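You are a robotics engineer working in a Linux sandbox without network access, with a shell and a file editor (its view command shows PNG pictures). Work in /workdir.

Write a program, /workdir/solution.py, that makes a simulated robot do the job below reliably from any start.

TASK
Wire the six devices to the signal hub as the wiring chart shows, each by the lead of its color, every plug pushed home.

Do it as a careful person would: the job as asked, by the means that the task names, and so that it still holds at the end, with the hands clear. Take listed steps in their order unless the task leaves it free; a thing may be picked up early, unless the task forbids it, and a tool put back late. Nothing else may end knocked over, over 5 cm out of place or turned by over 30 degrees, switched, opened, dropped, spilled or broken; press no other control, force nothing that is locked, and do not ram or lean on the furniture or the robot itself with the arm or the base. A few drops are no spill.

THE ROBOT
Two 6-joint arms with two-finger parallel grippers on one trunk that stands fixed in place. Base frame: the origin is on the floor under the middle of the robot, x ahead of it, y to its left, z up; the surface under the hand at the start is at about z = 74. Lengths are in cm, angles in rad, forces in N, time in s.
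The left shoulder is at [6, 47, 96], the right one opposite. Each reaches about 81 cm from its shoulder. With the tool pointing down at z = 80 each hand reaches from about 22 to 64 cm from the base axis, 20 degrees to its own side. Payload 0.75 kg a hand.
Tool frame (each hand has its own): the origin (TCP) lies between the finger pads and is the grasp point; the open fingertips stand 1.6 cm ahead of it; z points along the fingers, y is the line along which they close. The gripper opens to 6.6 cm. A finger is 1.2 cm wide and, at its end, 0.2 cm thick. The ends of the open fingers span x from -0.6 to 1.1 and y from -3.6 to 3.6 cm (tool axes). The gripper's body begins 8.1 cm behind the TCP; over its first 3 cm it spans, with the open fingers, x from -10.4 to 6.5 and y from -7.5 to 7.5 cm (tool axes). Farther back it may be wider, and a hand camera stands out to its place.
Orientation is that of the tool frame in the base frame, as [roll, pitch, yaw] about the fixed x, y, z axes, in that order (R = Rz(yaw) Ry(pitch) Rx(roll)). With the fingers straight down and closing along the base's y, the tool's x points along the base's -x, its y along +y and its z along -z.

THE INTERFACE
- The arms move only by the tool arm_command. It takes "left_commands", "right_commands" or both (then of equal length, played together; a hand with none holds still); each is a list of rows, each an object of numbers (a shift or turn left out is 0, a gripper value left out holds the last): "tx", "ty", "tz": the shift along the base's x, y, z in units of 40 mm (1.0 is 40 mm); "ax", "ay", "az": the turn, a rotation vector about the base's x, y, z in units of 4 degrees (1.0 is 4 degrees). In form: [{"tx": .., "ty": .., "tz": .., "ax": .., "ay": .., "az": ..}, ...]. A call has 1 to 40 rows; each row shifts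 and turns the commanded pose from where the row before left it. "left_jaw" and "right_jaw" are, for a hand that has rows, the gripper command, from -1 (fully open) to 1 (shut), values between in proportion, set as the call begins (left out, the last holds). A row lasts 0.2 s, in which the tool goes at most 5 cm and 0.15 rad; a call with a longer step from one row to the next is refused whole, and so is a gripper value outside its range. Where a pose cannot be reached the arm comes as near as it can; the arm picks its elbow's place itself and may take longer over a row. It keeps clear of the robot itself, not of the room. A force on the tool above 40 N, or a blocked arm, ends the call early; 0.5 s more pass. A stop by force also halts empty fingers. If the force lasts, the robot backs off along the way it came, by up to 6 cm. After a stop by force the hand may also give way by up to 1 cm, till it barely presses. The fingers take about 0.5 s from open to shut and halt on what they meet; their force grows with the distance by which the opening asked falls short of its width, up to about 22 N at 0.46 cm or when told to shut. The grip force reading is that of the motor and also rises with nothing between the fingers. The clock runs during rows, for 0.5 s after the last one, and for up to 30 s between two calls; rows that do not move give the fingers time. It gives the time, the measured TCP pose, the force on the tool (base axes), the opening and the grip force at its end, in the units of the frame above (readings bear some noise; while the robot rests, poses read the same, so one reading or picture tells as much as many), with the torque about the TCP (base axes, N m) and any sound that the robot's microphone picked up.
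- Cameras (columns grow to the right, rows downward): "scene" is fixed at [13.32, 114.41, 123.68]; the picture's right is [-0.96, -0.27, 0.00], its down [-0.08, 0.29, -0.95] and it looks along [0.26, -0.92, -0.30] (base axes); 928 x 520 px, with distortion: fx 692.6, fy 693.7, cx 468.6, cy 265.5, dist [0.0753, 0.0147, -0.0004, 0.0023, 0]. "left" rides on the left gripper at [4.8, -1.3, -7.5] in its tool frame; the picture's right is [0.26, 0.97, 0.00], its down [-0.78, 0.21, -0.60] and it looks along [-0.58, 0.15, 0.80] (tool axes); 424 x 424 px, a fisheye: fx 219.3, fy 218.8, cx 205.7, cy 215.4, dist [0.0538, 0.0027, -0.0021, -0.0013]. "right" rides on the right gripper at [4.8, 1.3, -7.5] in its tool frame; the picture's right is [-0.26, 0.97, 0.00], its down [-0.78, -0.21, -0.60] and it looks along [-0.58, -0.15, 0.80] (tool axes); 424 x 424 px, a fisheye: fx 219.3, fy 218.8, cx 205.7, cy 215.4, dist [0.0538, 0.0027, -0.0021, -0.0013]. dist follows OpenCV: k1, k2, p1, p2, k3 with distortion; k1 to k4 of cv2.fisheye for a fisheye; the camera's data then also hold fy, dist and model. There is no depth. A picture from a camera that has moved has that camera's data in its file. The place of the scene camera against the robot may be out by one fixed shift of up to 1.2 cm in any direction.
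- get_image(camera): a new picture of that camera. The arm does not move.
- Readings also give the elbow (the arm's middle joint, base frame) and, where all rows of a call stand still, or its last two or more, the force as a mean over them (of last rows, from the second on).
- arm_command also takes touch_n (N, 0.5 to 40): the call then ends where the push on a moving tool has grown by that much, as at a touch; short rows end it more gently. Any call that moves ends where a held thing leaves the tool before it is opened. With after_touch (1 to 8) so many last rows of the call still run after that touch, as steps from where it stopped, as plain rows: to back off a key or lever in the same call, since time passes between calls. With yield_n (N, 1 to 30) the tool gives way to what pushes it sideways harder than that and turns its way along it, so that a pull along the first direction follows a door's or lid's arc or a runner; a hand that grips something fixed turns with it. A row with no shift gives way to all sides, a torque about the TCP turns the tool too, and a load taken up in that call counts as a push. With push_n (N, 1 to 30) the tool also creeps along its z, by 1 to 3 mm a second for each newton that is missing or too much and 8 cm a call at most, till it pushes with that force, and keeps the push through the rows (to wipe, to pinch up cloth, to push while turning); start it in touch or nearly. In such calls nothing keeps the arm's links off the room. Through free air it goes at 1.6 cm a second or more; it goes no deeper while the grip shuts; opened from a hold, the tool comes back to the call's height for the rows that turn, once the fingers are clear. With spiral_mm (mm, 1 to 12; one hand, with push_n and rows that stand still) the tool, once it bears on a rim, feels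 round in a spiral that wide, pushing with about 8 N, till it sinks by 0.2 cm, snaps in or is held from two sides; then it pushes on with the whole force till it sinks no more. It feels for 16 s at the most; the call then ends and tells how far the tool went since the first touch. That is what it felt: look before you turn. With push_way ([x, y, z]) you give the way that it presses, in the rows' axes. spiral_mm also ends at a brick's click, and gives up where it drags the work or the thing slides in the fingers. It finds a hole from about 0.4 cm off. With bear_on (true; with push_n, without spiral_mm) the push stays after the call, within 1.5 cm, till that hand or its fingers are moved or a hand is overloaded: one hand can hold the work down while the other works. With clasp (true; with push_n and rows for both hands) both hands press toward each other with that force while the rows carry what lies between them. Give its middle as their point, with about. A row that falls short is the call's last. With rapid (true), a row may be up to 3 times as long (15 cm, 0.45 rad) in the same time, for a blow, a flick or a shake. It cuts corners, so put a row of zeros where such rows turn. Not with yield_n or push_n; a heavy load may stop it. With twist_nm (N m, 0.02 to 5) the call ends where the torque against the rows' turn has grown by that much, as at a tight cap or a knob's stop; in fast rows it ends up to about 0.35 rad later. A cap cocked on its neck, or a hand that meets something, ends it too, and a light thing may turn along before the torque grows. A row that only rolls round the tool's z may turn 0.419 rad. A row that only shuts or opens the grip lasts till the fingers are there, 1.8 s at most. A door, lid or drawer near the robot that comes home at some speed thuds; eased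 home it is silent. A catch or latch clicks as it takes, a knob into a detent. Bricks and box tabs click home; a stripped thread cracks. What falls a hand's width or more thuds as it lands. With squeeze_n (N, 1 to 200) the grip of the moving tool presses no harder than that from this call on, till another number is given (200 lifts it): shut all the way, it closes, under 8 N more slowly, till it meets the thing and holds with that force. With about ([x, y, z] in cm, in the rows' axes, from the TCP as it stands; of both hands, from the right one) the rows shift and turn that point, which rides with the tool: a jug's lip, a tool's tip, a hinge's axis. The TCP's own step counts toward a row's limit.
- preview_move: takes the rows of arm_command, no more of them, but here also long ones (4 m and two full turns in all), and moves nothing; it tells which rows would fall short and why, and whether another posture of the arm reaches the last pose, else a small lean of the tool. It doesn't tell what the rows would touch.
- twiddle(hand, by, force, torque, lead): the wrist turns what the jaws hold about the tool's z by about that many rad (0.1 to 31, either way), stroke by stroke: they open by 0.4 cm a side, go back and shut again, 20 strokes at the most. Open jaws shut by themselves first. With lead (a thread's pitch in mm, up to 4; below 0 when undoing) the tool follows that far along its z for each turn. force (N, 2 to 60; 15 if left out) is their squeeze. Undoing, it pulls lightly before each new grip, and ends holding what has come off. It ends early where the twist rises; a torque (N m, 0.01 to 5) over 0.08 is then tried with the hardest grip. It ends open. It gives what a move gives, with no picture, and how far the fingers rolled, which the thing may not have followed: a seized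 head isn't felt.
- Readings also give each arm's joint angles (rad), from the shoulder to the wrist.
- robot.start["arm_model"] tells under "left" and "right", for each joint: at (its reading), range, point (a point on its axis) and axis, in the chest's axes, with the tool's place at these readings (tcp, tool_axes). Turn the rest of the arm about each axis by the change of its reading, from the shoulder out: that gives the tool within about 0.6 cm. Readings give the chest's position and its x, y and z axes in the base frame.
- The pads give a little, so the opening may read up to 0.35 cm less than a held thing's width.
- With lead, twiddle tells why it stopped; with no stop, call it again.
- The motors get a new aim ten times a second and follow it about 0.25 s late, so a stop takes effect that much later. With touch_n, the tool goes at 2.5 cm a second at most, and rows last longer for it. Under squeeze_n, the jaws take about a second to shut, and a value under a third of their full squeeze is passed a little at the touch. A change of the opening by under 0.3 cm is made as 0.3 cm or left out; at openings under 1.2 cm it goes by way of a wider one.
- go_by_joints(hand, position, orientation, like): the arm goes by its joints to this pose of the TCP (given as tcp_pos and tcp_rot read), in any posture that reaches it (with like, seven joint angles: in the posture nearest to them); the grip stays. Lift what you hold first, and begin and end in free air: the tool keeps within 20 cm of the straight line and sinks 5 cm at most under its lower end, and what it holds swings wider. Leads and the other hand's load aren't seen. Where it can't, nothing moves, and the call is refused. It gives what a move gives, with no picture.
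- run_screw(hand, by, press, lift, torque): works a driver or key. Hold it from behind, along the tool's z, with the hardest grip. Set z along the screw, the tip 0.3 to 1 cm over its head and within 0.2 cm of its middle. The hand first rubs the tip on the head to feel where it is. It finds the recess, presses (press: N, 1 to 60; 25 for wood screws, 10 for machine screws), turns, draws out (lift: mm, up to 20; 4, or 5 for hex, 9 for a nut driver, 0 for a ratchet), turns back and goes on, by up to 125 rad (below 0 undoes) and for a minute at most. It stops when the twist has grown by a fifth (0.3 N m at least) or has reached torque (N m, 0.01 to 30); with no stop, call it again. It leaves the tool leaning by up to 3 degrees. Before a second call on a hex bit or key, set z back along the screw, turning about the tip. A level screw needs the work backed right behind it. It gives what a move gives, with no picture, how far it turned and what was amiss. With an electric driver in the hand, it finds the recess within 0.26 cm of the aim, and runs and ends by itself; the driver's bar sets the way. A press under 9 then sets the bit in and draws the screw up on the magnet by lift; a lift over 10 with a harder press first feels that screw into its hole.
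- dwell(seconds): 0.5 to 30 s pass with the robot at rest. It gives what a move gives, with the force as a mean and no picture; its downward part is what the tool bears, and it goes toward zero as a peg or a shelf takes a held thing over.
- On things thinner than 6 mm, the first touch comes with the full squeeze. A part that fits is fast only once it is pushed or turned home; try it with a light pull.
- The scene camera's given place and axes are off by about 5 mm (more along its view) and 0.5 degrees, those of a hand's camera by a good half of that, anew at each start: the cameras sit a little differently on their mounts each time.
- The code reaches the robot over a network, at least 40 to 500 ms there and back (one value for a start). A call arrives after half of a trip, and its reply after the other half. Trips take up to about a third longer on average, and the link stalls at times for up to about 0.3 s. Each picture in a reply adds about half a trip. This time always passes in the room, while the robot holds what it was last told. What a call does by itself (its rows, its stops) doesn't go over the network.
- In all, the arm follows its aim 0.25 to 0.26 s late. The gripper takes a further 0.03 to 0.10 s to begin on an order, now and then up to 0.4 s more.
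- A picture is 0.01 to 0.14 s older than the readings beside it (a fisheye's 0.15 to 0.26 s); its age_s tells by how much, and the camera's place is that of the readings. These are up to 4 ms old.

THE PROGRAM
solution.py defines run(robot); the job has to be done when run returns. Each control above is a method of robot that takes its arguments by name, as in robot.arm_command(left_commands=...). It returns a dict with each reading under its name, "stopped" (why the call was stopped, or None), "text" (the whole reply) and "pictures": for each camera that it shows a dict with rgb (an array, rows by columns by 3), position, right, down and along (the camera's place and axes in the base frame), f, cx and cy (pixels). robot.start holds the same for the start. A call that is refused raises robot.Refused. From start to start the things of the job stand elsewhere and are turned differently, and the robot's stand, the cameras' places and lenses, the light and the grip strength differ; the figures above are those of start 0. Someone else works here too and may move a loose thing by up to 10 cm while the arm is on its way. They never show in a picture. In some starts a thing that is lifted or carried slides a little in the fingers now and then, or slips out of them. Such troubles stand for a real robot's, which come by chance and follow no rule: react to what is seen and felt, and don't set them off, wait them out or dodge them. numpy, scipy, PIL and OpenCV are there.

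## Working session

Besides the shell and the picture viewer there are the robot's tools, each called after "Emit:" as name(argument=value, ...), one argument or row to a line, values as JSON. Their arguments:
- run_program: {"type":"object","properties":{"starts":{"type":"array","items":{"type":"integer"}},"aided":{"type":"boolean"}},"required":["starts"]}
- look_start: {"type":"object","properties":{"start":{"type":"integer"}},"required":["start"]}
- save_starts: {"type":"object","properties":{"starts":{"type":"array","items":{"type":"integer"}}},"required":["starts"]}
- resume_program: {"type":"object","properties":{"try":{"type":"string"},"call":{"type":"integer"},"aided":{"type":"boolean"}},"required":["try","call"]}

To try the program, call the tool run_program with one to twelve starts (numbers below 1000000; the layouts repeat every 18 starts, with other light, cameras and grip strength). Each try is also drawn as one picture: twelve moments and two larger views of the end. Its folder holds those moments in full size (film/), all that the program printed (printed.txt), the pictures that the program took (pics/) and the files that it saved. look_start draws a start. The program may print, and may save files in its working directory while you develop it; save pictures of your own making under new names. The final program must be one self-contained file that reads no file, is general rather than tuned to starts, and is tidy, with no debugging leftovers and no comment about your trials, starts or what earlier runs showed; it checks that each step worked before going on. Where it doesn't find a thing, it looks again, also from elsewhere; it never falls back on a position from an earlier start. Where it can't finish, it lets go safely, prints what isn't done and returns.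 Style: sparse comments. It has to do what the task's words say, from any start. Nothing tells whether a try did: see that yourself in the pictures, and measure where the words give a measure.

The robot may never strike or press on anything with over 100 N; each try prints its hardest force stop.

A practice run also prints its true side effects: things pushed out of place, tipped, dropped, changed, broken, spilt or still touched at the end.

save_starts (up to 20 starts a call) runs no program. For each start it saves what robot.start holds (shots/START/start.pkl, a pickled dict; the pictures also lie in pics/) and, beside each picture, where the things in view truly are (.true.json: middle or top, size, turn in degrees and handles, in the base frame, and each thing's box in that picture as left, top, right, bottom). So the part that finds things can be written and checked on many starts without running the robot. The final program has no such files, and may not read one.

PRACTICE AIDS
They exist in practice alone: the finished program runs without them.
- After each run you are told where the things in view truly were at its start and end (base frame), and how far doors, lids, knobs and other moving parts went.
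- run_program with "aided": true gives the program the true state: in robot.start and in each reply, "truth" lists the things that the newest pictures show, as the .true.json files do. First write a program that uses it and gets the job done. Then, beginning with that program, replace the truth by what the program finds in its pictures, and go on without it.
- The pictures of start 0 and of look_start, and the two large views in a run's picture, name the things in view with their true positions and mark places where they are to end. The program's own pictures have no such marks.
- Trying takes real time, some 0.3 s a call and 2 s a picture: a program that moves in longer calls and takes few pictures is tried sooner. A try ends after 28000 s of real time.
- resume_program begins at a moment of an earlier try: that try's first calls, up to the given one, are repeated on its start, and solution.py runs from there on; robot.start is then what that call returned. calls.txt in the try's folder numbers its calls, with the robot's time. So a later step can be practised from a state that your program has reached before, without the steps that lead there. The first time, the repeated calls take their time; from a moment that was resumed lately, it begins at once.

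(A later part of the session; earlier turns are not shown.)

```bash
cd /workdir; cat plugs.py
```

```text
from core import *
from scipy import ndimage

# Plug frame: origin in the middle of the body, x toward the pin.
BODY = np.array([1.575, 0.735, 0.735])
ROUNDING = 0.24
SLEEVE = [1.2, 0.5, 0.27]
PIN = 1.0
EDGE_SHRINK = 0.22
COLOURS = {'red': (1, -0.5, -0.5), 'yellow': (0.5, 0.5, -1), 'green': (-0.5, 1, -0.5), 'blue': (-0.5, -0.5, 1),
           'white': (1 / 3, 1 / 3, 1 / 3), 'black': (-1 / 3, -1 / 3, -1 / 3)}


def crosses_box(eye, points, half):
    way = points - eye
    with np.errstate(divide='ignore', invalid='ignore'):
        a, b = (-half - eye) / way, (half - eye) / way
    return np.minimum(a, b).max(1) < np.maximum(a, b).min(1)


def plug_outline(eye, step=0.17):
    """Points on a plug's outline as seen from eye, with their outward normals, all in the plug frame."""
    core = BODY - ROUNDING
    points, normals = [], []
    for a in range(3):
        b, c = (a + 1) % 3, (a + 2) % 3
        for sb, sc in itertools.product((-1, 1), repeat=2):
            if (sb * eye[b] > core[b]) == (sc * eye[c] > core[c]):
                continue
            corner = np.zeros(3)
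            corner[b], corner[c] = sb * core[b], sc * core[c]
            normal = np.cross(np.eye(3)[a], corner - eye)
            normal *= np.sign(normal @ corner) / np.linalg.norm(normal)
            length = 2 * core[a] * np.linalg.norm((corner - eye)[[b, c]]) / np.linalg.norm(corner - eye)
            for t in np.linspace(-0.92, 0.92, int(length / step) + 2) * core[a]:
                points.append(corner + ROUNDING * normal + t * np.eye(3)[a])
                normals.append(normal)
    points, normals = np.array(points), np.array(normals)
    length, wide, narrow = SLEEVE
    t = np.linspace(0, 3.0, 16)
    spine = np.c_[-BODY[0] - t, 0 * t, 0 * t] - eye
    way = (points - eye) / np.linalg.norm(points - eye, axis=1, keepdims=True)
    gap = np.linalg.norm(np.cross(way[:, None], spine[None]), axis=2) - np.interp(t, [0, length], [wide, narrow])
    clear = gap.min(1) > 0.08
    points, normals = list(points[clear]), list(normals[clear])
    slope = (wide - narrow) / length
    across = np.hypot(eye[1], eye[2])
    opening = (wide + slope * (eye[0] + BODY[0])) / across
    if abs(opening) < 0.95:
        for side in (-1, 1):
            angle = np.arctan2(eye[2], eye[1]) + side * np.arccos(opening)
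            out = np.array([0, np.cos(angle), np.sin(angle)])
            for t in np.linspace(0.1, length - 0.1, 6):
                point = np.array([-BODY[0] - t, 0, 0]) + (wide - slope * t) * out
                if not crosses_box(eye, point[None], BODY)[0]:
                    points.append(point)
                    normals.append((out - [slope, 0, 0]) / np.hypot(1, slope))
    return np.array(points), np.array(normals)


def behind_pad(view, points):
    eye, points = view.mount[0], (points - view.tcp) @ view.axes
    pad = np.sign(eye[1]) * BODY[1]
    x, _, z = (eye + (points - eye) * ((pad - eye[1]) / (points[:, 1] - eye[1] + 1e-6))[:, None]).T
    return (np.abs(x - 0.25 + 0.09 * (1.6 - z)) < 0.65 + 0.25 * (1.6 - z)) & (z < 1.75) & (z > -7)


def fit_plug(view, colour, centre, axes, prior, reaches=(4, 2.5, 1.5, 1.5), held=False):
    """Fits the outline; prior gives the spreads of shift and turn along the plug's own axes."""
    image = 40 * np.log(view.rgb + 10) if held and colour == 'black' else view.rgb @ np.float32(COLOURS[colour])
    x = np.zeros(6)

    def posed(v):
        return centre + axes @ v[:3], axes @ rotvec(v[3:])

    for reach in reaches:
        p, r = posed(x)
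        points, normals = plug_outline(r.T @ (view.eye - p))
        edges, way, height = find_edges(view, image, p + points @ r.T, normals @ r.T, reach)
        if held:
            glossy = (normals @ r.T @ view.axes)[:, 1] * np.sign(view.mount[0][1]) > 0.7
            seen = ~behind_pad(view, p + points @ r.T) & ~(glossy & (points[:, 0] > -BODY[0]))
        else:
            seen = view.clear(view.project(p + points @ r.T))
        weight = np.clip((height - 4) / 10, 0, 1) * seen

        def misses(v):
            p, r = posed(v)
            return ((view.project(p + points @ r.T) - edges) * way).sum(1) - EDGE_SHRINK

        x, cov = solve(lambda v: weight * misses(v) / (0.2 * reach), prior, x, rounds=4, scale=1.5)
    good = (np.abs(misses(x)) < 0.7) & (weight > 0.3)
    return dict(centre=posed(x)[0], axes=posed(x)[1], cov=cov, share=good.sum() / max(seen.sum(), (0.3 if held else 0.6) * len(seen)),
                edges=edges, good=good, points=points, miss=misses(x), way=way)


CHROMA = {'red': (0.75, -0.33, -0.43), 'yellow': (0.62, 0.42, -1.04), 'green': (-0.36, 0.42, -0.06),
          'blue': (-0.44, -0.04, 0.48)}
MAP_PER_CM = 5
MAP = np.stack(np.meshgrid(np.arange(-34, -0.5, 1 / MAP_PER_CM), np.arange(-48, 50, 1 / MAP_PER_CM), [TABLE + 0.8],
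                           indexing='ij'), -1)[:, :, 0]
LYING = TABLE + BODY[2]
FLAT, ANY_LIE = [0.4, 0.4, 0.08, 0.02, 0.03, 0.15], [0.4, 0.4, 0.4, 0.25, 0.2, 0.15]


def heading(axes):
    return np.arctan2(axes[1, 0], axes[0, 0])


def on_map(layer, points):
    cells = (np.asarray(points)[..., :2] - MAP[0, 0, :2]) * MAP_PER_CM
    return ndimage.map_coordinates(layer, np.moveaxis(cells, -1, 0), order=1, mode='nearest')


def colour_maps(view):
    """How much each spot of the table looks like each lead's colour, judged against the bare table round it."""
    pixels = view.project(MAP)
    seen = view.clear(pixels) & (np.linalg.norm(MAP - view.eye, axis=-1) < 2.6 * (view.eye[2] - TABLE) + 4)
    image = np.log(np.maximum(view.sample(pixels, view.rgb), 0) + 8)
    view.table = np.median(image[seen], 0) if seen.any() else np.zeros(3)
    image = image - view.table
    light = image.mean(2)
    chroma = image - light[..., None]
    grey = np.clip(2 - np.linalg.norm(chroma, axis=2) / 0.14, 0, 1)
    weight = (seen * (grey > 0.9)).astype(np.float32)
    for spread in (0.6, 0.25, 0.1):
        ground = (cv2.GaussianBlur(light * weight, (0, 0), 1.8 * MAP_PER_CM)
                  / (cv2.GaussianBlur(weight, (0, 0), 1.8 * MAP_PER_CM) + 1e-4))
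        weight = (seen * (grey > 0.9) / (1 + ((light - ground) / spread) ** 4)).astype(np.float32)
    maps = {'white': np.clip((light - ground) / 0.15, 0, 1) * grey, 'black': np.clip((ground - light) / 0.6, 0, 1) * grey}
    for colour, way in CHROMA.items():
        share = chroma @ np.float32(way) / np.dot(way, way)
        cosine = share * np.linalg.norm(way) / (np.linalg.norm(chroma, axis=2) + 1e-6)
        maps[colour] = np.clip(share / 0.55, 0, 1) * np.clip((cosine - 0.78) / 0.1, 0, 1)
    return {c: (m * seen).astype(np.float32) for c, m in maps.items()}, seen


def seek_plug(view, colour, layer, spot):
    """The best lying pose near a spot, by the strength of the outline and the cord behind it."""
    image = cv2.GaussianBlur(view.rgb @ np.float32(COLOURS[colour]), (0, 0), 0.8)
    shifts = np.array([[a, b, 0] for a in np.arange(-1.2, 1.3, 0.2) for b in np.arange(-0.6, 0.7, 0.15)])
    tail = np.array([[[a, b, 0] for a in (2.6, 3.1, 3.6, 4.1)] for b in (-0.3, 0, 0.3)])
    best = []
    for yaw in np.arange(-180, 180, 10) * DEG:
        axes = level_frame(yaw)
        points, normals = plug_outline(axes.T @ (view.eye - spot), 0.33)
        points = spot + (points[None] + shifts[:, None]) @ axes.T
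        inner, outer = (view.sample(view.project(points + s * normals @ axes.T), image, cv2.INTER_LINEAR)
                        for s in (-0.17, 0.17))
        score = np.tanh((inner - outer) / 15).mean(1)
        centre = spot + axes @ shifts[score.argmax()]
        behind, ahead = (on_map(layer, centre + s * tail @ axes.T).max(0).mean() for s in (-1, 1))
        best.append((score.max() + 0.2 * (behind - ahead), score.max(), yaw, centre))
    return max(best, key=lambda b: b[0])[1:]


def find_plugs(view, colours=COLOURS, near=None, radius=4.0):
    """Plugs lying on the table in this view, the clearest first."""
    view.maps, view.seen = colour_maps(view)
    disc = cv2.getStructuringElement(cv2.MORPH_ELLIPSE, (7, 7)).astype(np.float32)
    middle = np.array([[a, b, 0] for a in np.linspace(-1.1, 1.1, 5) for b in (-0.3, 0, 0.3)])
    found = []
    for colour in colours:
        layer = view.maps[colour]
        solid = cv2.filter2D(layer, -1, disc / disc.sum())
        if near is not None:
            solid *= np.linalg.norm((MAP - near)[..., :2], axis=-1) < radius
        peaks = cv2.GaussianBlur(solid, (0, 0), 3) * (solid > 0.62)
        for _ in range(8):
            if peaks.max() <= 0:
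                break
            spot = np.r_[MAP.reshape(-1, 3)[peaks.argmax(), :2], LYING]
            peaks[np.linalg.norm((MAP - spot)[..., :2], axis=-1) < 1.3] = 0
            score, yaw, centre = seek_plug(view, colour, layer, spot)
            if score < 0.45:
                continue
            fits = [fit_plug(view, colour, centre, level_frame(yaw), prior, (3, 2, 1.5, 1.5)) for prior in (FLAT, ANY_LIE)]
            fit = fits[int(fits[1]['share'] > fits[0]['share'] + 0.12)]
            fill = on_map(layer, fit['centre'] + middle @ fit['axes'].T).mean()
            fit.update(colour=colour, score=score, fill=fill, worth=fit['share'] * min(score, 0.9) / 0.9 * min(fill, 0.8) / 0.8,
                       range=np.linalg.norm(centre - view.eye))
            found.append(fit)
            if fit['worth'] > 0.5:
                peaks[(np.abs((MAP - fit['centre']) @ fit['axes'])[..., :2] < BODY[:2] + [1.2, 0.3]).all(-1)] = 0
    return distinct(found)


def distinct(plugs):
    kept = []
    for plug in sorted(plugs, key=lambda p: p['range'] / 200 - p['worth']):
        gaps = [np.abs((plug['centre'] - k['centre']) @ k['axes'])[:2] for k in kept]
        if all((gap > [2.2, 1.1]).any() for gap in gaps):
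            kept.append(plug)
    return kept
```

```bash
cd /workdir; cat skills.py
```

```text
from plugs import *

TILT = 44 * DEG
GRIP = np.array([0.55, 0.0, -1.3])
PICK_OPENING = 2.9
TIP = BODY[0] + PIN
CARRY_Z = 5.0
# Corners of the gripper in the tool frame: finger rail, motor, camera and wrist.
GRIPPER = np.array([[x, y, z] for xs, half, zs in (((-3, 3), 7.5, (-8.1, -11)), ((-10.4, 6.5), 2.8, (-8.1, -11)),
                                                   ((-4, 4), 4, (-16, -22)), ((-2, 1.5), 3, (-4,)))
                    for x in xs for y in (-half, 0, half) for z in zs])
BODY_POINTS = np.array([[a, b, 0] for a in np.linspace(-1, 1, 9) * BODY[0] for b in np.linspace(-1, 1, 5) * BODY[1]])


def log(*words):
    pass


def grasp_pose(centre, yaw, tilt):
    return centre - level_frame(yaw) @ GRIP, hand_frame(yaw, tilt)


def hits_panel(tcp, axes):
    x, y, z = (tcp + GRIPPER @ axes.T).T
    face = np.select([z > 19, (z > 5.5) & (np.abs(y) < 12.5), z > 7, z > 1.5], [6, 6, 0.6, -0.6], -5)
    return (x > np.where(np.abs(y) < 38, face, 6)).any() or z.min() < TABLE + 1.6


class Hold:
    """A plug's pose in the tool frame."""

    def __init__(self, colour, centre, axes):
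        self.colour, self.centre, self.axes = colour, centre, axes

    def tool_pose(self, centre, axes):
        tool = axes @ self.axes.T
        return centre - tool @ self.centre, tool

    def plug_pose(self, tcp, tool):
        return tcp + tool @ self.centre, tool @ self.axes

    def seating_pose(self, socket, depth, aside=(0, 0)):
        return self.tool_pose(SOCKETS[socket] + [depth - TIP, *aside], np.eye(3))

    def refit(self, view):
        """Looks how the plug sits between the fingers; False where it is not found there."""
        centre, axes = self.plug_pose(view.tcp, view.axes)

        def attempt(shift, pitch, loose):
            fit = fit_plug(view, self.colour, centre + axes @ shift, axes @ rotvec([0, pitch, 0]),
                           [0.1 * loose, 0.04, 0.2, 0.005, 0.05 * loose, 0.01], held=True)
            top_seen = (fit['axes'].T @ (view.eye - fit['centre']))[2] > BODY[2] + 0.9
            fit['worth'] = fit['share'] * top_seen - 0.15 * np.linalg.norm(fit['centre'] - centre)
            return fit

        fits = [attempt([0, 0, up], 0, 1) for up in (0, 0.2, -0.2)]
        if max(f['worth'] for f in fits) < 0.78:
            fits += [attempt([ahead, 0, up], pitch, 2.5) for ahead, up, pitch
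                     in itertools.product((-0.6, 0.6), (-0.5, -0.2, 0.1, 0.4), (-0.3, -0.15, 0, 0.12))]
        fit = max(fits, key=lambda f: f['worth'])
        view.plugs = [fit]
        if fit['worth'] > 0.55:
            self.centre, self.axes = view.axes.T @ (fit['centre'] - view.tcp), view.axes.T @ fit['axes']
        log('   hold', '%.2f' % fit['share'], len(fits), hand_frame(0, TILT) @ self.centre, log_rot(hand_frame(0, TILT) @ self.axes) / DEG)
        return fit['worth'] > 0.55


class Hand(Arm):
    """An arm's skills at the panel."""

    def __init__(self, robot, side, empty):
        super().__init__(robot, side)
        self.empty = empty
        self.hold = None

    def miss(self, tcp, axes):
        now = self.pose()
        return np.linalg.norm(now[0] - tcp) + 5 * np.linalg.norm(log_rot(now[1] @ axes.T))

    def wrist_room(self, tcp, axes):
        """How much farther the arm could stretch at a pose."""
        shoulder = rotvec(self.state[9:12]) @ (self.chain.points[1] - PANEL_GUESS + self.state[6:9])
        return 58.6 - np.linalg.norm(tcp - WRIST_TO_TCP * axes[:, 2] - shoulder, axis=-1)

    def can_reach(self, poses, room=0.0, ease=0.2):
        return (all(self.wrist_room(*pose) > room and not hits_panel(*pose) for pose in poses)
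                and any(self.ease(poses, bend) > ease for bend in (1, -1)))

    def go(self, tcp, axes, within=1.5, **options):
        tcp = np.asarray(tcp, float)
        for _ in range(2):
            reply = self.move(tcp, axes, **options)
            log('   go', self.side, tcp, 'miss %.2f' % self.miss(tcp, axes), self.q[3:], self.force.round(), reply['stopped'] or '', self.heard)
            if reply['stopped']:
                raise Failed(reply['stopped'])
            if self.miss(tcp, axes) < within:
                break
        if self.miss(tcp, axes) > max(3, 2 * within):
            raise Failed('the hand did not arrive')

    def travel(self, tcp, axes, then=(), **options):
        """Goes up, across and down to a pose, with the wrist bent as suits the poses after it."""
        here, tool = self.pose()
        tcp = np.asarray(tcp, float)
        bend = self.bend_for([(tcp, axes), *then], 0.25)
        if np.linalg.norm((tcp - here)[:2]) > 4 or np.linalg.norm(log_rot(axes @ tool.T)) > 0.5 or bend * self.q[4] < 0:
            if here[2] < CARRY_Z - 2:
                self.go([min(here[0], -5), here[1], CARRY_Z], tool, 3)
            if tcp[2] < CARRY_Z - 2:
                self.go([min(tcp[0], -6), tcp[1], CARRY_Z], axes, 2, speed=4.5, bend=bend, **options)
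        self.go(tcp, axes, speed=4, bend=bend, **options)

    def view(self):
        view = self.see(self.empty)
        log('   see', view.fix['sockets'], view.fix['holes'], view.fix['sound'], view.fix['nudge'] * [1, 1, 1, 57, 57, 57], '%.1f' % view.fix['surprise'], view)
        return view

    def find_panel(self):
        for place in ([-13, 10, 11], [-17, 6, 12], [-17, 16, 9], [-10, 4, 13], [-20, 10, 8]):
            self.go(np.multiply(place, [1, self.sign, 1]), hand_frame(0, 45 * DEG), speed=4.5)
            view = self.look()
            nudge = first_fix(view)
            if nudge is not None:
                self.learn(view, nudge, np.diag([0.2] * 3 + [0.01] * 3) ** 2)
                if self.see(self.empty, view).fix['sound']:
                    log('panel', self.state[:6] / DEG, self.state[6:12], view)
                    return
        raise Failed('the hub was not found')

    def rest(self, aside=20):
        pose = np.array([-17, aside * self.sign, 17]), hand_frame(0, 14 * DEG)
        if self.miss(*pose) > 3:
            self.travel(*pose, opening=6.6)

    def spot(self, plug):
        view = self.view()
        fits = [dict(plug, **fit_plug(view, plug['colour'], plug['centre'], plug['axes'], ANY_LIE))]
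        fits += find_plugs(view, [plug['colour']], plug['centre'], 3)
        fit = max(fits, key=lambda f: f['share'] - 0.08 * np.linalg.norm(f['centre'] - plug['centre'])
                  + 0.05 * (abs(f['centre'][2] - LYING) < 0.15))
        view.plugs = [fit]
        log('   spot', fit['centre'], log_rot(level_frame(-heading(fit['axes'])) @ fit['axes']) / DEG, round(heading(fit['axes']) / DEG), [round(p['share'], 2) for p in fits])
        if fit['share'] < 0.55:
            raise Failed('the plug is not where it was')
        return fit

    def pick(self, plug, tilt, others):
        """Grips a plug from above and lifts it; the fingers keep clear of the other plugs."""
        def grasp():
            centre = np.r_[plug['centre'][:2], max(plug['centre'][2], LYING)]
            lean = np.clip(tilt + np.arcsin(plug['axes'][2, 0]), tilt - 10 * DEG, 48 * DEG)
            pose = grasp_pose(centre, heading(plug['axes']), lean)
            if not self.can_reach([pose], -0.8, 0.05):
                raise Failed('the plug is out of reach')
            return pose

        tcp, axes = grasp()
        self.travel(tcp + [0, 0, 6], axes, [(tcp, axes)], opening=PICK_OPENING)
        plug = self.spot(plug)
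        flat = level_frame(heading(plug['axes']))
        around = np.vstack([[[0, 9, 0], [0, -9, 0]]] + [(p['centre'] + BODY_POINTS @ p['axes'].T - plug['centre']) @ flat for p in others])
        around = around[np.abs(around[:, 0]) < 1.3, 1]
        left, right = (np.clip((np.abs(around[around * s > 0]).min() - BODY[1]) / 2 - 0.15, 0.15, 0.7) for s in (1, -1))
        aside = flat[:, 1] * (left - right) / 2
        tcp, axes = grasp()
        self.travel(tcp + aside + [0, 0, 2.5], axes, [(tcp, axes)], opening=2 * BODY[1] + left + right)
        plug = self.spot(plug)
        tcp, axes = grasp()
        self.go(tcp + aside, axes, 0.3, speed=1)
        self.command([{}] * 3, opening=0)
        here, tool = self.pose()
        log('   shut', self.opening, here - tcp, left, right)
        if not 1.1 < self.opening < 2.4:
            raise Failed('the grip missed')
        square = level_frame(heading(tool @ np.diag([-1, 1, -1])), -np.arcsin(plug['axes'][2, 0]))
        pitch = log_rot(hand_frame(0, 0) @ tool.T @ square)[1]
        self.hold = Hold(plug['colour'], tool.T @ (plug['centre'] - here) * [1, 0, 1], hand_frame(0, 0).T @ rotvec([0, pitch, 0]))
        self.go([min(here[0], -5), here[1], CARRY_Z], tool, 3)
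        return self.hold.refit(self.view()) and self.opening < 1.65

    def let_go(self, opening=2.6):
        self.command([{}] * 2, opening=max(opening, self.opening + 0.6))
        self.hold = None
        here, tool = self.pose()
        self.go(here + [0, 0, 4] - 1.0 * level_frame(heading(tool @ np.diag([-1, 1, -1])))[:, 0], tool, 3)

    def lay(self, spot, yaw):
        tcp, axes = self.hold.tool_pose(np.array([*spot, LYING + 0.1]), level_frame(yaw))
        tcp[2] = max(tcp[2], TABLE + 1.95)
        self.travel(tcp + [0, 0, 2], axes, [(tcp, axes)])
        self.view()
        self.go(tcp, axes, 2, speed=1)
        self.let_go()

    def tip(self, socket):
        centre, axes = self.hold.plug_pose(*self.pose())
        return centre + TIP * axes[:, 0] - SOCKETS[socket]

    def push(self, socket, depth, force, aside=(0, 0)):
        reply = self.move(*self.hold.seating_pose(socket, depth, aside), speed=0.4, force=np.array([force, 0, 0.0]))
        log('   push', force, self.tip(socket), self.force.round(), (reply['stopped'] or '')[:60], self.heard)
        return reply['stopped']

    def holding(self):
        return self.hold is not None and self.opening > 1.0

    def press_home(self, socket):
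        """Feels the pin into the hole and pushes ever harder till the plug snaps in."""
        self.push(socket, 0.0, 0)
        self.push(socket, 0.4, 2)
        for feel, forces in ((self.tip(socket)[0] < 0.25, (8, 14)), (True, (8, 14, 20, 26))):
            if feel and 'snap' not in self.heard and self.holding():
                self.move(*self.pose(), force=np.zeros(3))
                reply = self.command([{}] * 3, push_n=8, spiral_mm=6, push_way=[1, 0, 0])
                self.lead = np.zeros(6)
                log('   spiral', self.tip(socket), self.force.round(), reply['time'], (reply['stopped'] or '')[30:70], self.heard)
            aside = self.tip(socket)[1:]
            for force in forces:
                if 'snap' in self.heard or not self.holding() or self.push(socket, 1.0, force, aside):
                    break
            if 'snap' in self.heard:
                return True
        return False

    def insert(self, socket):
        hold = self.hold
        self.travel(*hold.seating_pose(socket, -3.5), [hold.seating_pose(socket, 0)])
        for gap in (1.3, 0.5, None):
            if not hold.refit(self.view()) or not self.can_reach([hold.seating_pose(socket, 1.0)], -0.5, 0.05):
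                raise Failed('the plug has slid in the fingers')
            log('   tip', self.tip(socket))
            if gap:
                self.go(*hold.seating_pose(socket, -gap), speed=1.5)
        snapped = self.press_home(socket)
        self.move(*self.pose(), force=np.zeros(3))
        if not snapped:
            self.go(self.pose()[0] - [3, 0, 0], self.pose()[1], 3, speed=1)
            raise Failed('the plug did not go in')
        self.empty.discard(socket)
        self.let_go(2.4)
        view = self.view()
        fit = fit_plug(view, hold.colour, SOCKETS[socket] - [BODY[0], 0, 0], np.eye(3), [.4, .05, .05, .1, .03, .03], (5, 3, 1.5, 1.5))
        view.plugs = [fit]
        log('   seat', fit['centre'] - SOCKETS[socket], log_rot(fit['axes']) / DEG, '%.2f' % fit['share'])
```

```bash
cd /workdir; cat job.py; cat dbg.py; cat solution.py; cat rep.sh; cat top.py; cat sv.py
```

```text
from skills import *

CORD = 40.0
DRAG_SPAN = 28.0


def spread_heading(apart):
    """The heading that a plug springs to when it lies so far to the left of its twin."""
    return np.sign(apart) * np.clip((np.abs(apart) - 8) * 2, -10, 40) * DEG


def cord_course(socket, other):
    """Points of a cord's course over the table, from a socket to its other end."""
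    start = SOCKETS[socket, :2] - [4, 0]
    depth = np.sqrt(max(CORD ** 2 - np.sum((other - start) ** 2), 0)) * 0.62
    t = np.linspace(0, 1, 40)[:, None]
    bend = np.array([depth, 0]), np.array([depth, 0.25 * (other - start)[1] * (other[0] < -4.5)])
    return ((1 - t) ** 3 * start + 3 * t * (1 - t) ** 2 * (start - bend[0]) + 3 * t ** 2 * (1 - t) * (other - bend[1])
            + t ** 3 * other)


class Job:
    def __init__(self, robot):
        self.empty = set(range(12))
        self.hands = [Hand(robot, side, self.empty) for side in ('left', 'right')]
        self.wiring = {'yellow': (0, 3), 'black': (1, 5), 'red': (2, 4), 'white': (6, 9), 'blue': (8, 10), 'green': (7, 11)}
        self.setbacks = dict.fromkeys(COLOURS, 0.0)
        self.plugs, self.clutter, self.last = [], {}, None

    def open_sockets(self, colour):
        return [s for s in self.wiring[colour] if s in self.empty]

    def begin(self):
        left, right = self.hands
        left.find_panel()
        left.rest()
        right.state[6:12] = left.state[6:12]
        right.find_panel()

    def survey(self):
        views = []
        for hand in self.hands:
            hand.rest()
        for hand in self.hands:
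            views.append(hand.view())
            views[-1].plugs = [p for p in find_plugs(views[-1]) if p['worth'] > 0.45]
            views[-1].survey = True
        found = distinct([p for view in views for p in view.plugs])
        self.plugs = [p for c in COLOURS for p in [p for p in found if p['colour'] == c][:len(self.open_sockets(c))]]
        nearest = np.argmin([np.linalg.norm(MAP - v.eye, axis=-1) + 999 * ~v.seen for v in views], 0)
        self.clutter = {c: np.choose(nearest, [v.maps[c] for v in views]) > 0.45 for c in COLOURS}
        self.unseen = ~np.any([v.seen for v in views], 0)
        log('SURVEY', ' '.join('%s(%.0f,%.0f,%d|%.1f)' % (p['colour'][:3], *p['centre'][:2], heading(p['axes']) / DEG, p['worth'])
                               for p in sorted(self.plugs, key=lambda p: -p['centre'][1])))

    def free_room(self, plug, also=False):
        """For each spot of the table, how far it is from everything but this plug and its cord."""
        taken = np.any([m for c, m in self.clutter.items() if c != plug['colour']], 0)
        taken = cv2.morphologyEx(taken.astype(np.uint8), cv2.MORPH_OPEN, np.ones((2, 2))).astype(bool) | also
        for other in self.plugs:
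            if other is not plug:
                taken |= (np.abs((MAP - other['centre']) @ other['axes'])[..., :2] < [TIP + 0.5, BODY[1] + 0.6]).all(-1)
        return ndimage.distance_transform_edt(~taken) / MAP_PER_CM

    def twin(self, plug):
        """Where the lead's other end is, or None."""
        for other in self.plugs:
            if other is not plug and other['colour'] == plug['colour']:
                return other['centre'][:2]
        for socket in self.wiring[plug['colour']]:
            if socket not in self.empty:
                return SOCKETS[socket, :2] - [4, 0]

    def socket_for(self, plug):
        sockets, twin = self.open_sockets(plug['colour']), self.twin(plug)
        if twin is None:
            return min(sockets, key=lambda s: abs(SOCKET_Y[s] - plug['centre'][1]))
        return sockets[0 if plug['centre'][1] > twin[1] else -1]

    def can_insert(self, hand, socket, tilt=TILT):
        return hand.can_reach([grasp_pose(SOCKETS[socket] - [BODY[0], 0, 0], 0, tilt)], 0.5)

    def grip_for(self, plug, socket):
        """The hand and tilt to take a plug with, and whether that hand can go on to the socket."""
        for direct, tilts in ((True, (44, 47, 40, 34, 28)), (False, (44, 34, 22, 10, -10))):
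            for tilt in np.array(tilts) * DEG:
                tcp, axes = grasp_pose(plug['centre'], heading(plug['axes']), tilt)
                for hand in sorted(self.hands, key=lambda h: -h.wrist_room(tcp, axes)):
                    if (hand.can_reach([(tcp, axes), (tcp + [0, 0, 7], axes)])
                            and (not direct or self.can_insert(hand, socket, tilt))):
                        return hand, tilt, direct

    def trouble(self, plug, socket):
        """How badly a plug is hemmed in, and how much its cord would cover once it is plugged."""
        body = plug['centre'] + np.array([[a, 0, 0] for a in (-1, 0, 1)]) @ plug['axes'].T
        cost = 2 * np.clip(2.2 - on_map(self.free_room(plug), body).min(), 0, 2) + 4 * (1 - plug['worth'])
        twin = self.twin(plug)
        if twin is None:
            return cost + 3
        others = [p['centre'][:2] for p in self.plugs if p['colour'] != plug['colour']]
        if abs(twin[1] - SOCKET_Y[socket]) > DRAG_SPAN:
            twin = np.array([-10, SOCKET_Y[socket] + DRAG_SPAN * np.sign(twin[1] - SOCKET_Y[socket])])
            cost += 0.3 * sum(max(5 - np.linalg.norm(twin - p), 0) for p in others)
        course = cord_course(socket, twin)
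        return cost + sum(np.clip(3.2 - np.linalg.norm(course - p, axis=1).min(), 0, 2) for p in others)

    def choose(self):
        options = []
        for plug in self.plugs:
            socket = self.socket_for(plug)
            grip = self.grip_for(plug, socket)
            if grip:
                cost = (self.trouble(plug, socket) + self.setbacks[plug['colour']] + (not grip[2])
                        - 1.5 * (plug['colour'] == self.last))
                options.append((cost, plug, socket, *grip[:2]))
        log('   options', ' '.join('%s>%d:%.1f' % (o[1]['colour'][:3], o[2], o[0]) for o in options))
        return min(options, key=lambda o: o[0])[1:] if options else None

    def lay_spot(self, hand, plug, socket):
        """A bare spot within this hand's reach, from which the plug can go on to its socket."""
        room, twin, options = self.free_room(plug, self.unseen), self.twin(plug), []
        takers = [h for h in self.hands if self.can_insert(h, socket)] or self.hands
        footprint = np.array([[a, 0, 0] for a in (-2.5, -1, 0, 1, 2.2)])
        for y in np.arange(-40, 42, 1.0):
            yaw = 0 if twin is None else spread_heading(y - twin[1])
            spots = np.array([[x, y, LYING] for x in np.arange(-22, -6, 1.0)])
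            giver = hand.wrist_room(*hand.hold.tool_pose(spots, level_frame(yaw)))
            taker = np.max([np.min([h.wrist_room(*grasp_pose(spots, yaw + turn, TILT)) for turn in (-0.2, 0.2)], 0)
                            for h in takers], 0)
            clear = on_map(room, spots[:, None] + footprint @ level_frame(yaw).T).min(1)
            cost = (-3 * np.minimum(clear, 2.8) + 1.5 * np.maximum(1.5 - taker, 0) + 999 * (giver < 0.5)
                    + 0.04 * abs(y - plug['centre'][1]) + 0.1 * np.abs(spots[:, 0] + 10))
            if twin is not None and len(self.open_sockets(plug['colour'])) == 1:
                cost += 999 * (np.linalg.norm(spots[:, :2] - twin, axis=1) > DRAG_SPAN + 4)
            options.append((cost.min(), spots[cost.argmin(), :2], yaw, clear[cost.argmin()], taker[cost.argmin()]))
        best = min(options, key=lambda o: o[0])
        log('   lay spot', best)
        return best[1:3]

    def make_room(self, hand, y):
        for other in self.hands:
            if other is not hand and (other.pose()[0][1] - y) * other.sign < 24:
                other.rest(max(36, y * other.sign + 24))

    def bring(self, plug, socket, hand, tilt):
        """Takes a plug to its socket; where that cannot be done in one go, lays it down in a better place."""
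        log('====', hand.side, plug['colour'], plug['centre'], socket, round(tilt / DEG))
        self.last = plug['colour']
        try:
            self.make_room(hand, plug['centre'][1])
            clean = hand.pick(plug, tilt, [p for p in self.plugs if p is not plug])
            if clean and hand.can_reach([hand.hold.seating_pose(socket, 1.0)], -0.3, 0.1):
                self.make_room(hand, SOCKET_Y[socket])
                hand.insert(socket)
                return
        except Failed as reason:
            log('FAILED', reason)
            self.setbacks[plug['colour']] += 1.5
        if hand.holding():
            spot, yaw = self.lay_spot(hand, plug, socket)
            self.make_room(hand, spot[1])
            hand.lay(spot, yaw)
        else:
            hand.let_go()

    def work(self):
        self.begin()
        for _ in range(26):
            try:
                self.survey()
                choice = self.choose()
                if choice is None:
                    break
                self.bring(*choice)
            except Failed as reason:
                log('FAILED2', reason)
                for hand in self.hands:
                    if hand.opening < 6:
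                        hand.let_go()
        log('END', self.empty)
import sys,os,pickle,numpy as np,skills,core
np.set_printoptions(precision=2,suppress=True,linewidth=200,legacy='1.25')
VIEWS=[]
def start(robot,*mods):
    F=open('log.txt','w')
    def log(*a):
        a=list(a)
        for i,x in enumerate(a):
            if isinstance(x,core.View):
                if not any(x is v for v in VIEWS): VIEWS.append(x)
                a[i]='#%d'%[x is v for v in VIEWS].index(True)
        print(*a,file=F,flush=True)
    for m in (skills,)+mods: m.log=log
    try: S=int(os.getcwd().split('start')[-1].split('_')[0])
    except ValueError: S=-1
    return log,S
def finish():
    out=[]
    for v in VIEWS:
        d=dict(v.__dict__); d['rgb']=v.rgb.astype(np.uint8); d.pop('gray'); d.pop('fingers'); out.append(d)
    pickle.dump(out,open('views.pkl','wb'))
def load(run):
    V=[]
    for d in pickle.load(open(f'/workdir/runs/{run}/views.pkl','rb')):
        v=core.View.__new__(core.View); v.__dict__.update(d); v.rgb=v.rgb.astype(np.float32); v.gray=v.rgb.mean(2); v.mask_fingers(); V.append(v)
    return V
import sys,traceback; sys.path.insert(0,'/workdir')
import job,dbg
def run(robot):
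    log,S=dbg.start(robot,job)
    try: job.Job(robot).work()
    except Exception: log(traceback.format_exc())
    dbg.finish(); robot.get_image(camera='scene')
#!/bin/bash
# rep.sh RUN : one line per action
for d in runs/$1_start*; do echo "--- $d"; python3 - $d <<'P'
import sys,re
out=[]
for l in open(sys.argv[1]+'/log.txt'):
    w=l.replace('[',' ').replace(']',' ').split()
    if l.startswith('===='): out.append('%s %s(%.0f,%.0f)>%s@%s'%(w[1][0],w[2],float(w[3]),float(w[4]),w[6],w[7]))
    elif not out: continue
    elif l.startswith('FAILED'): out[-1]+=' !!'+l.strip()[6:70]
    elif w[:1]==['spiral']: out[-1]+=' sp'+('*' if 'snap' in l else '')
    elif w[:1]==['push'] and 'snap' in l: out[-1]+=' p'+w[1]+'*'
    elif w[:1]==['seat']: out[-1]+=' seat %s/%s'%(w[1],w[-1])
    elif w[:2]==['lay','spot']: out[-1]+=' lay'+re.sub(r'\s+','',re.search(r'\[(.*?)\]',l).group(0))
    elif l.startswith(('END','Traceback')) or re.match(r'\S*(Error|Failed|Refused)',l): out.append(l.strip()[:150])
print('; '.join(out))
P
done
import sys,dbg,cv2,numpy as np
from skills import *
from vw import *
def topmap(vs,k=6,x=(-30,3),y=(-46,48),h=.5):
    X,Y=np.meshgrid(np.arange(x[1],x[0],-1/k),np.arange(y[1],y[0],-1/k),indexing='ij'); G=np.stack([X,Y,X*0+TABLE+h],-1)
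    im=np.zeros(X.shape+(3,),np.float32); best=np.full(X.shape,1e9)
    for v in vs:
        uv=v.project(G); d=np.where(v.clear(uv),np.linalg.norm(G-v.eye,axis=-1),1e9); m=d<best
        im[m]=v.sample(uv,v.rgb)[m]; best=np.minimum(best,d)
    im=(255*(np.clip(im,0,255)/255)**.8).astype(np.uint8)
    tr=lambda p:(int((y[1]-p[1])*k),int((x[1]-p[0])*k))
    for v in vs:
        for p in getattr(v,'plugs',[]): cv2.line(im,tr(p['centre']),tr(p['centre']+2.5*p['axes'][:,0]),(255,0,255),1)
    return im
if __name__=='__main__':
    ims=[]
    for run in sys.argv[1].split(','):
        V=[(i,v) for i,v in enumerate(dbg.load(run)) if getattr(v,'survey',0)]
        G=[V[i:i+2] for i in range(0,len(V),2)]
        for n,g in enumerate(G):
            if len(sys.argv)>2 and str(n) not in sys.argv[2].split(',') and str(n-len(G)) not in sys.argv[2].split(','): continue
            im=topmap([v for _,v in g]); cv2.putText(im,f'{run} s{n} #{g[0][0]}',(3,14),0,.5,(255,0,255),1); ims.append(im)
    save(ims,3)
import dbg,sys
from plugs import *
from vw import *
def drawfit(v):
    def d(im,tr):
        for f in getattr(v,'plugs',[]):
            for p,g in zip(v.project(f['centre']+f['points']@f['axes'].T),f['good']):
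                cv2.circle(im,tr(p),12,(0,255,255) if g else (255,0,255),-1,shift=4)
    return d
if __name__=='__main__':
    ims=[]; full=len(sys.argv)>2 and 'f' in sys.argv[2]
    for part in sys.argv[1].split(';'):
        run,idx=part.split(':'); V=dbg.load(run)
        for i in map(int,idx.split(',')):
            ims.append(show(V[i],f'{run[4:]} #{i}',(0,0,424,424) if full else (102,170,342,410),1 if full else 1.7,drawfit(V[i])))
    save(ims,min(len(ims),4))
```

```bash
cd /workdir; ./rep.sh 013; ls runs | tail -8; cat vw.py; cat mont.py; ls runs/013_start*/ | head -40; nproc
```

```text
--- runs/013_start0
l red(-6,22)>2@44 sp* seat -1.54/1.00; r yellow(-12,-9)>3@44 lay[-10.,8.]; l blue(-4,38)>8@44 lay[-13.,-10.]; l blue(-9,25)>8@44 lay[-15.,12.]; r blue(-15,12)>8@44 sp* seat -1.63/1.00; l red(-4,12)>4@44 sp sp* seat -1.71/1.00; l yellow(-10,8)>0@44 sp* seat -1.6/1.00; l yellow(-12,2)>3@40 sp* seat -1.69/0.98; r green(-5,-36)>11@44 p14* seat -1.55/1.00; r black(-8,-23)>5@44 sp* seat -1.57/0.41; r blue(-6,-12)>10@44 p8* seat -1.56/1.00; r white(-6,3)>6@44 sp* seat -1.28/0.81; r white(-7,-6)>9@44 !! the plug has slid in the fingers lay[-10.,3.]; r green(-6,-28)>7@44 sp* seat -1.65/1.00; r black(-7,-9)>1@44 lay[-17.,7.] !!2 stopped in row 7 (right hand): the arm was blocked; the comman; r black(-11,-14)>1@44 lay[-17.,4.]; l black(-16,1)>1@44 lay[-7.,22.]; l black(-7,22)>1@44 p14* seat -1.6/1.00; r white(-9,9)>9@40 !! the plug is not where it was; r white(-9,9)>9@40 !! the plug is not where it was; END {9}
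--- runs/013_start14
r green(-9,-35)>11@44 p8* seat -1.52/0.98; l red(-11,16)>4@44 sp sp !! the plug did not go in lay[-10.,16.]; r black(-12,-22)>5@44 sp* seat -1.47/0.54; r green(-10,-27)>7@44 sp* seat -1.58/0.96; l red(-10,16)>4@44 sp* seat -1.67/0.98; l white(-6,10)>6@44 lay[-16.,8.]; r white(-9,3)>9@44 sp* seat -1.68/0.98; r white(-13,10)>6@44 sp* seat -1.77/1.00; l red(-10,21)>2@44 sp* seat -1.5/1.00; r yellow(-8,-9)>3@44 lay[-10.,6.] !!2 the hand did not arrive; l yellow(-5,-2)>3@44 !! stopped in row 2 (left hand): the force on the tool passed its  lay[-10.,18.]; l black(-8,-3)>1@44 !! stopped in row 5 (left hand): the force on the tool passed its  lay[-7.,8.]; l black(-5,7)>1@44 sp* seat -1.48/0.98; l blue(-8,32)>10@44 lay[-11.,-10.]; l blue(-15,24)>8@44 lay[-17.,-4.]; r blue(-12,-9)>10@44 p14* seat -1.55/1.00; r blue(-16,-3)>8@47 sp* seat -1.72/1.00; l yellow(-9,20)>0@44 sp p14* seat -1.68/0.98; END {3}
--- runs/013_start3
l red(-7,24)>2@44 sp* seat -1.49/1.00; r black(-8,-14)>5@44 sp* seat -1.38/0.74; l black(-8,-6)>1@44 p14* seat -1.53/1.00; l blue(-4,30)>10@44 lay[-17.,-8.]; r blue(-17,-8)>10@44 sp !! stopped in row 4 (right hand): the force on the tool passed its lay[-10.,-17.]; r blue(-10,-17)>10@44 p8* seat -1.48/1.00; r green(-0,-39)>11@44 !! it found no way there; nothing moved lay[-10.,-39.] !!2 it found no way there; nothing moved; r green(-4,-36)>11@44 !! it found no way there; nothing moved lay[-10.,-39.] !!2 it found no way there; nothing moved; l yellow(-7,-6)>0@40 sp* seat -1.57/1.00; r white(-7,-1)>9@44 !! the plug has slid in the fingers lay[-10.,-22.]; r red(-5,15)>4@40 !! the plug is out of reach; r red(-5,15)>4@40 !! stopped in row 4 (right hand): the force on the tool passed its lay[-10.,-13.]; r white(-7,7)>6@44 !! the plug is out of reach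; r white(-7,7)>6@44 !! the plug is out of reach; l yellow(-10,-5)>3@40 !! the plug has slid in the fingers lay[-10.,25.]; r blue(-12,11)>8@44 sp* seat -1.6/1.00; l yellow(-9,27)>3@44 lay[-10.,29.]; l yellow(-9,29)>3@44 !! the plug is not where it was; l yellow(-9,29)>3@44 !! the plug is not where it was; r green(-4,-32)>7@44 sp* seat -1.61/1.00; r white(-7,7)>6@44 sp sp !! the plug did not go in lay[-10.,-1.]; r white(-10,-19)>9@44 sp* seat -1.52/1.00; l yellow(-10,29)>3@44 lay[-10.,31.]; l yellow(-9,32)>3@44 !! the plug is not where it was; l yellow(-10,31)>3@44 lay[-10.,34.] !!2 it found no way there; nothing moved; l yellow(-12,31)>3@44 sp sp !! the plug did not go in lay[-10.,34.]; END {3, 4, 6, 11}
--- runs/013_start7
r black(-12,-24)>5@44 sp* seat -1.52/0.64; l red(-7,16)>4@44 sp* seat -1.6/1.00; l red(-7,24)>2@44 sp* seat -1.52/1.00; r yellow(-4,-10)>3@44 lay[-12.,-1.]; r yellow(-4,-2)>3@44 lay[-10.,9.]; l yellow(-11,4)>3@44 lay[-10.,20.]; l yellow(-10,20)>0@44 sp !! the plug did not go in; l black(-17,19)>1@44 sp* seat -1.59/0.96; r green(-3,-34)>11@44 !! it found no way there; nothing moved lay[-10.,-34.] !!2 it found no way there; nothing moved; r green(-4,-32)>11@44 !! it found no way there; nothing moved lay[-10.,-32.] !!2 it found no way there; nothing moved; l blue(-14,37)>8@44 lay[-10.,-5.]; r blue(-10,-5)>10@44 sp* seat -1.6/1.00; r blue(-16,13)>8@44 sp* seat -1.64/1.00; l white(-12,6)>9@44 lay[-10.,0.]; r white(-8,-1)>9@44 sp* seat -1.59/0.94; l white(-7,7)>6@22 lay[-11.,6.]; r white(-8,6)>6@44 !! the plug is not where it was; r white(-8,6)>6@44 lay[-10.,0.]; l yellow(-12,25)>0@40 sp sp !! the plug did not go in lay[-10.,31.]; l white(-13,9)>6@10 !! the plug is out of reach; l white(-14,9)>6@10 !! the grip missed; l white(-14,8)>6@10 !! the plug is out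 of reach; l yellow(-10,31)>0@44 lay[-10.,35.] !!2 it found no way there; nothing moved; l yellow(-12,33)>0@44 lay[-10.,36.] !!2 it found no way there; nothing moved; l yellow(-14,32)>0@44 p8* seat -1.56/1.00; l yellow(-8,30)>3@44 lay[-10.,32.]; END {3, 6, 7, 11}
012_start0
012_start14
012_start3
012_start7
013_start0
013_start14
013_start3
013_start7
import sys,pickle,numpy as np,cv2
from core import *
def tile(ims,cols):
    while len(ims)%cols: ims.append(np.zeros_like(ims[0]))
    return np.vstack([np.hstack(ims[i:i+cols]) for i in range(0,len(ims),cols)])
def show(v,tag='',crop=(112,150,332,370),k=2,draw=None,gamma=.8):
    im=(255*(np.clip(v.rgb,0,255)/255)**gamma).astype(np.uint8)
    im=cv2.resize(im,None,fx=k,fy=k,interpolation=cv2.INTER_CUBIC)
    if draw: draw(im,lambda uv:tuple(int(round(16*((a+.5)*k-.5))) for a in uv))
    im=im[::-1,::-1]
    x0,y0,x1,y1=[int(c*k) for c in crop]; im=im[y0:y1,x0:x1].copy()
    cv2.putText(im,tag,(3,14),0,.5,(255,0,255),1); return im
def save(ims,cols,f='tmp/m.png'): cv2.imwrite(f,tile(list(ims),cols)[...,::-1])
import sys,glob
from PIL import Image, ImageDraw
def mont(files,out,cols=3,size=636,rot=True,crop=None):
    rows=(len(files)+cols-1)//cols
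    W=None
    for i,f in enumerate(files):
        im=Image.open(f).convert('RGB')
        if rot and im.size==(424,424): im=im.rotate(180)
        if crop: im=im.crop(crop)
        h=int(size*im.size[1]/im.size[0])
        im=im.resize((size,h),Image.LANCZOS)
        if W is None: W=Image.new('RGB',(cols*size,rows*h)); H=h
        ImageDraw.Draw(im).text((4,4),f.split('/')[-1],fill=(255,0,255))
        W.paste(im,((i%cols)*size,(i//cols)*H))
    W.save(out)
if __name__=='__main__':
    import argparse
    a=argparse.ArgumentParser(); a.add_argument('files',nargs='+'); a.add_argument('-o',default='tmp/m.png'); a.add_argument('-c',type=int,default=3); a.add_argument('-s',type=int,default=636); a.add_argument('--crop')
    a=a.parse_args()
    mont(a.files,a.o,a.c,a.s,crop=tuple(map(int,a.crop.split(','))) if a.crop else None)
runs/013_start0/:
calls.txt
film
film.png
log.txt
pics
printed.txt
solution.py
views.pkl

runs/013_start14/:
calls.txt
film
film.png
log.txt
pics
printed.txt
solution.py
views.pkl

runs/013_start3/:
calls.txt
film
film.png
log.txt
pics
printed.txt
solution.py
views.pkl

runs/013_start7/:
calls.txt
film
film.png
log.txt
pics
printed.txt
solution.py
views.pkl
2
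```

View /workdir/start0/pics/000_scene.png

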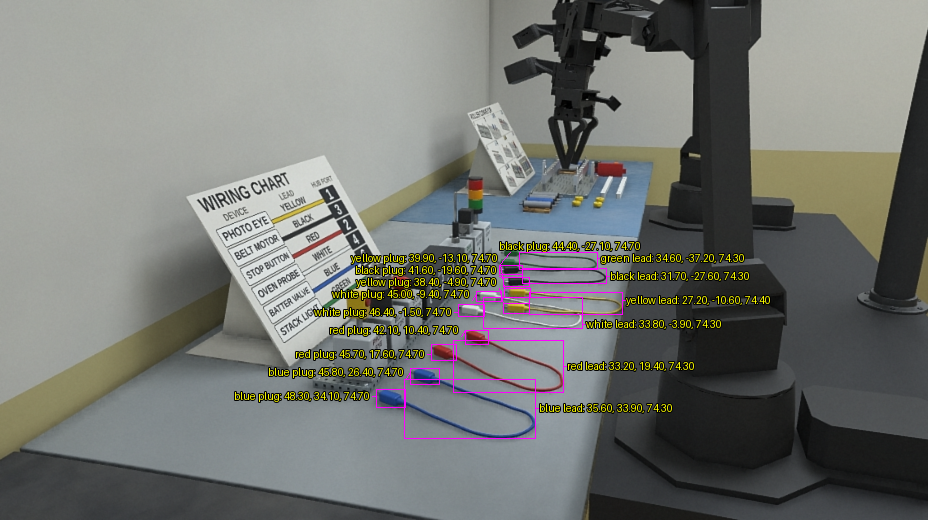

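```bash
cd /workdir; rm -f tmp/m.png; python3 top.py 013_start0,013_start14,013_start3,013_start7 0,8,-1
```

```text
(no output)
```

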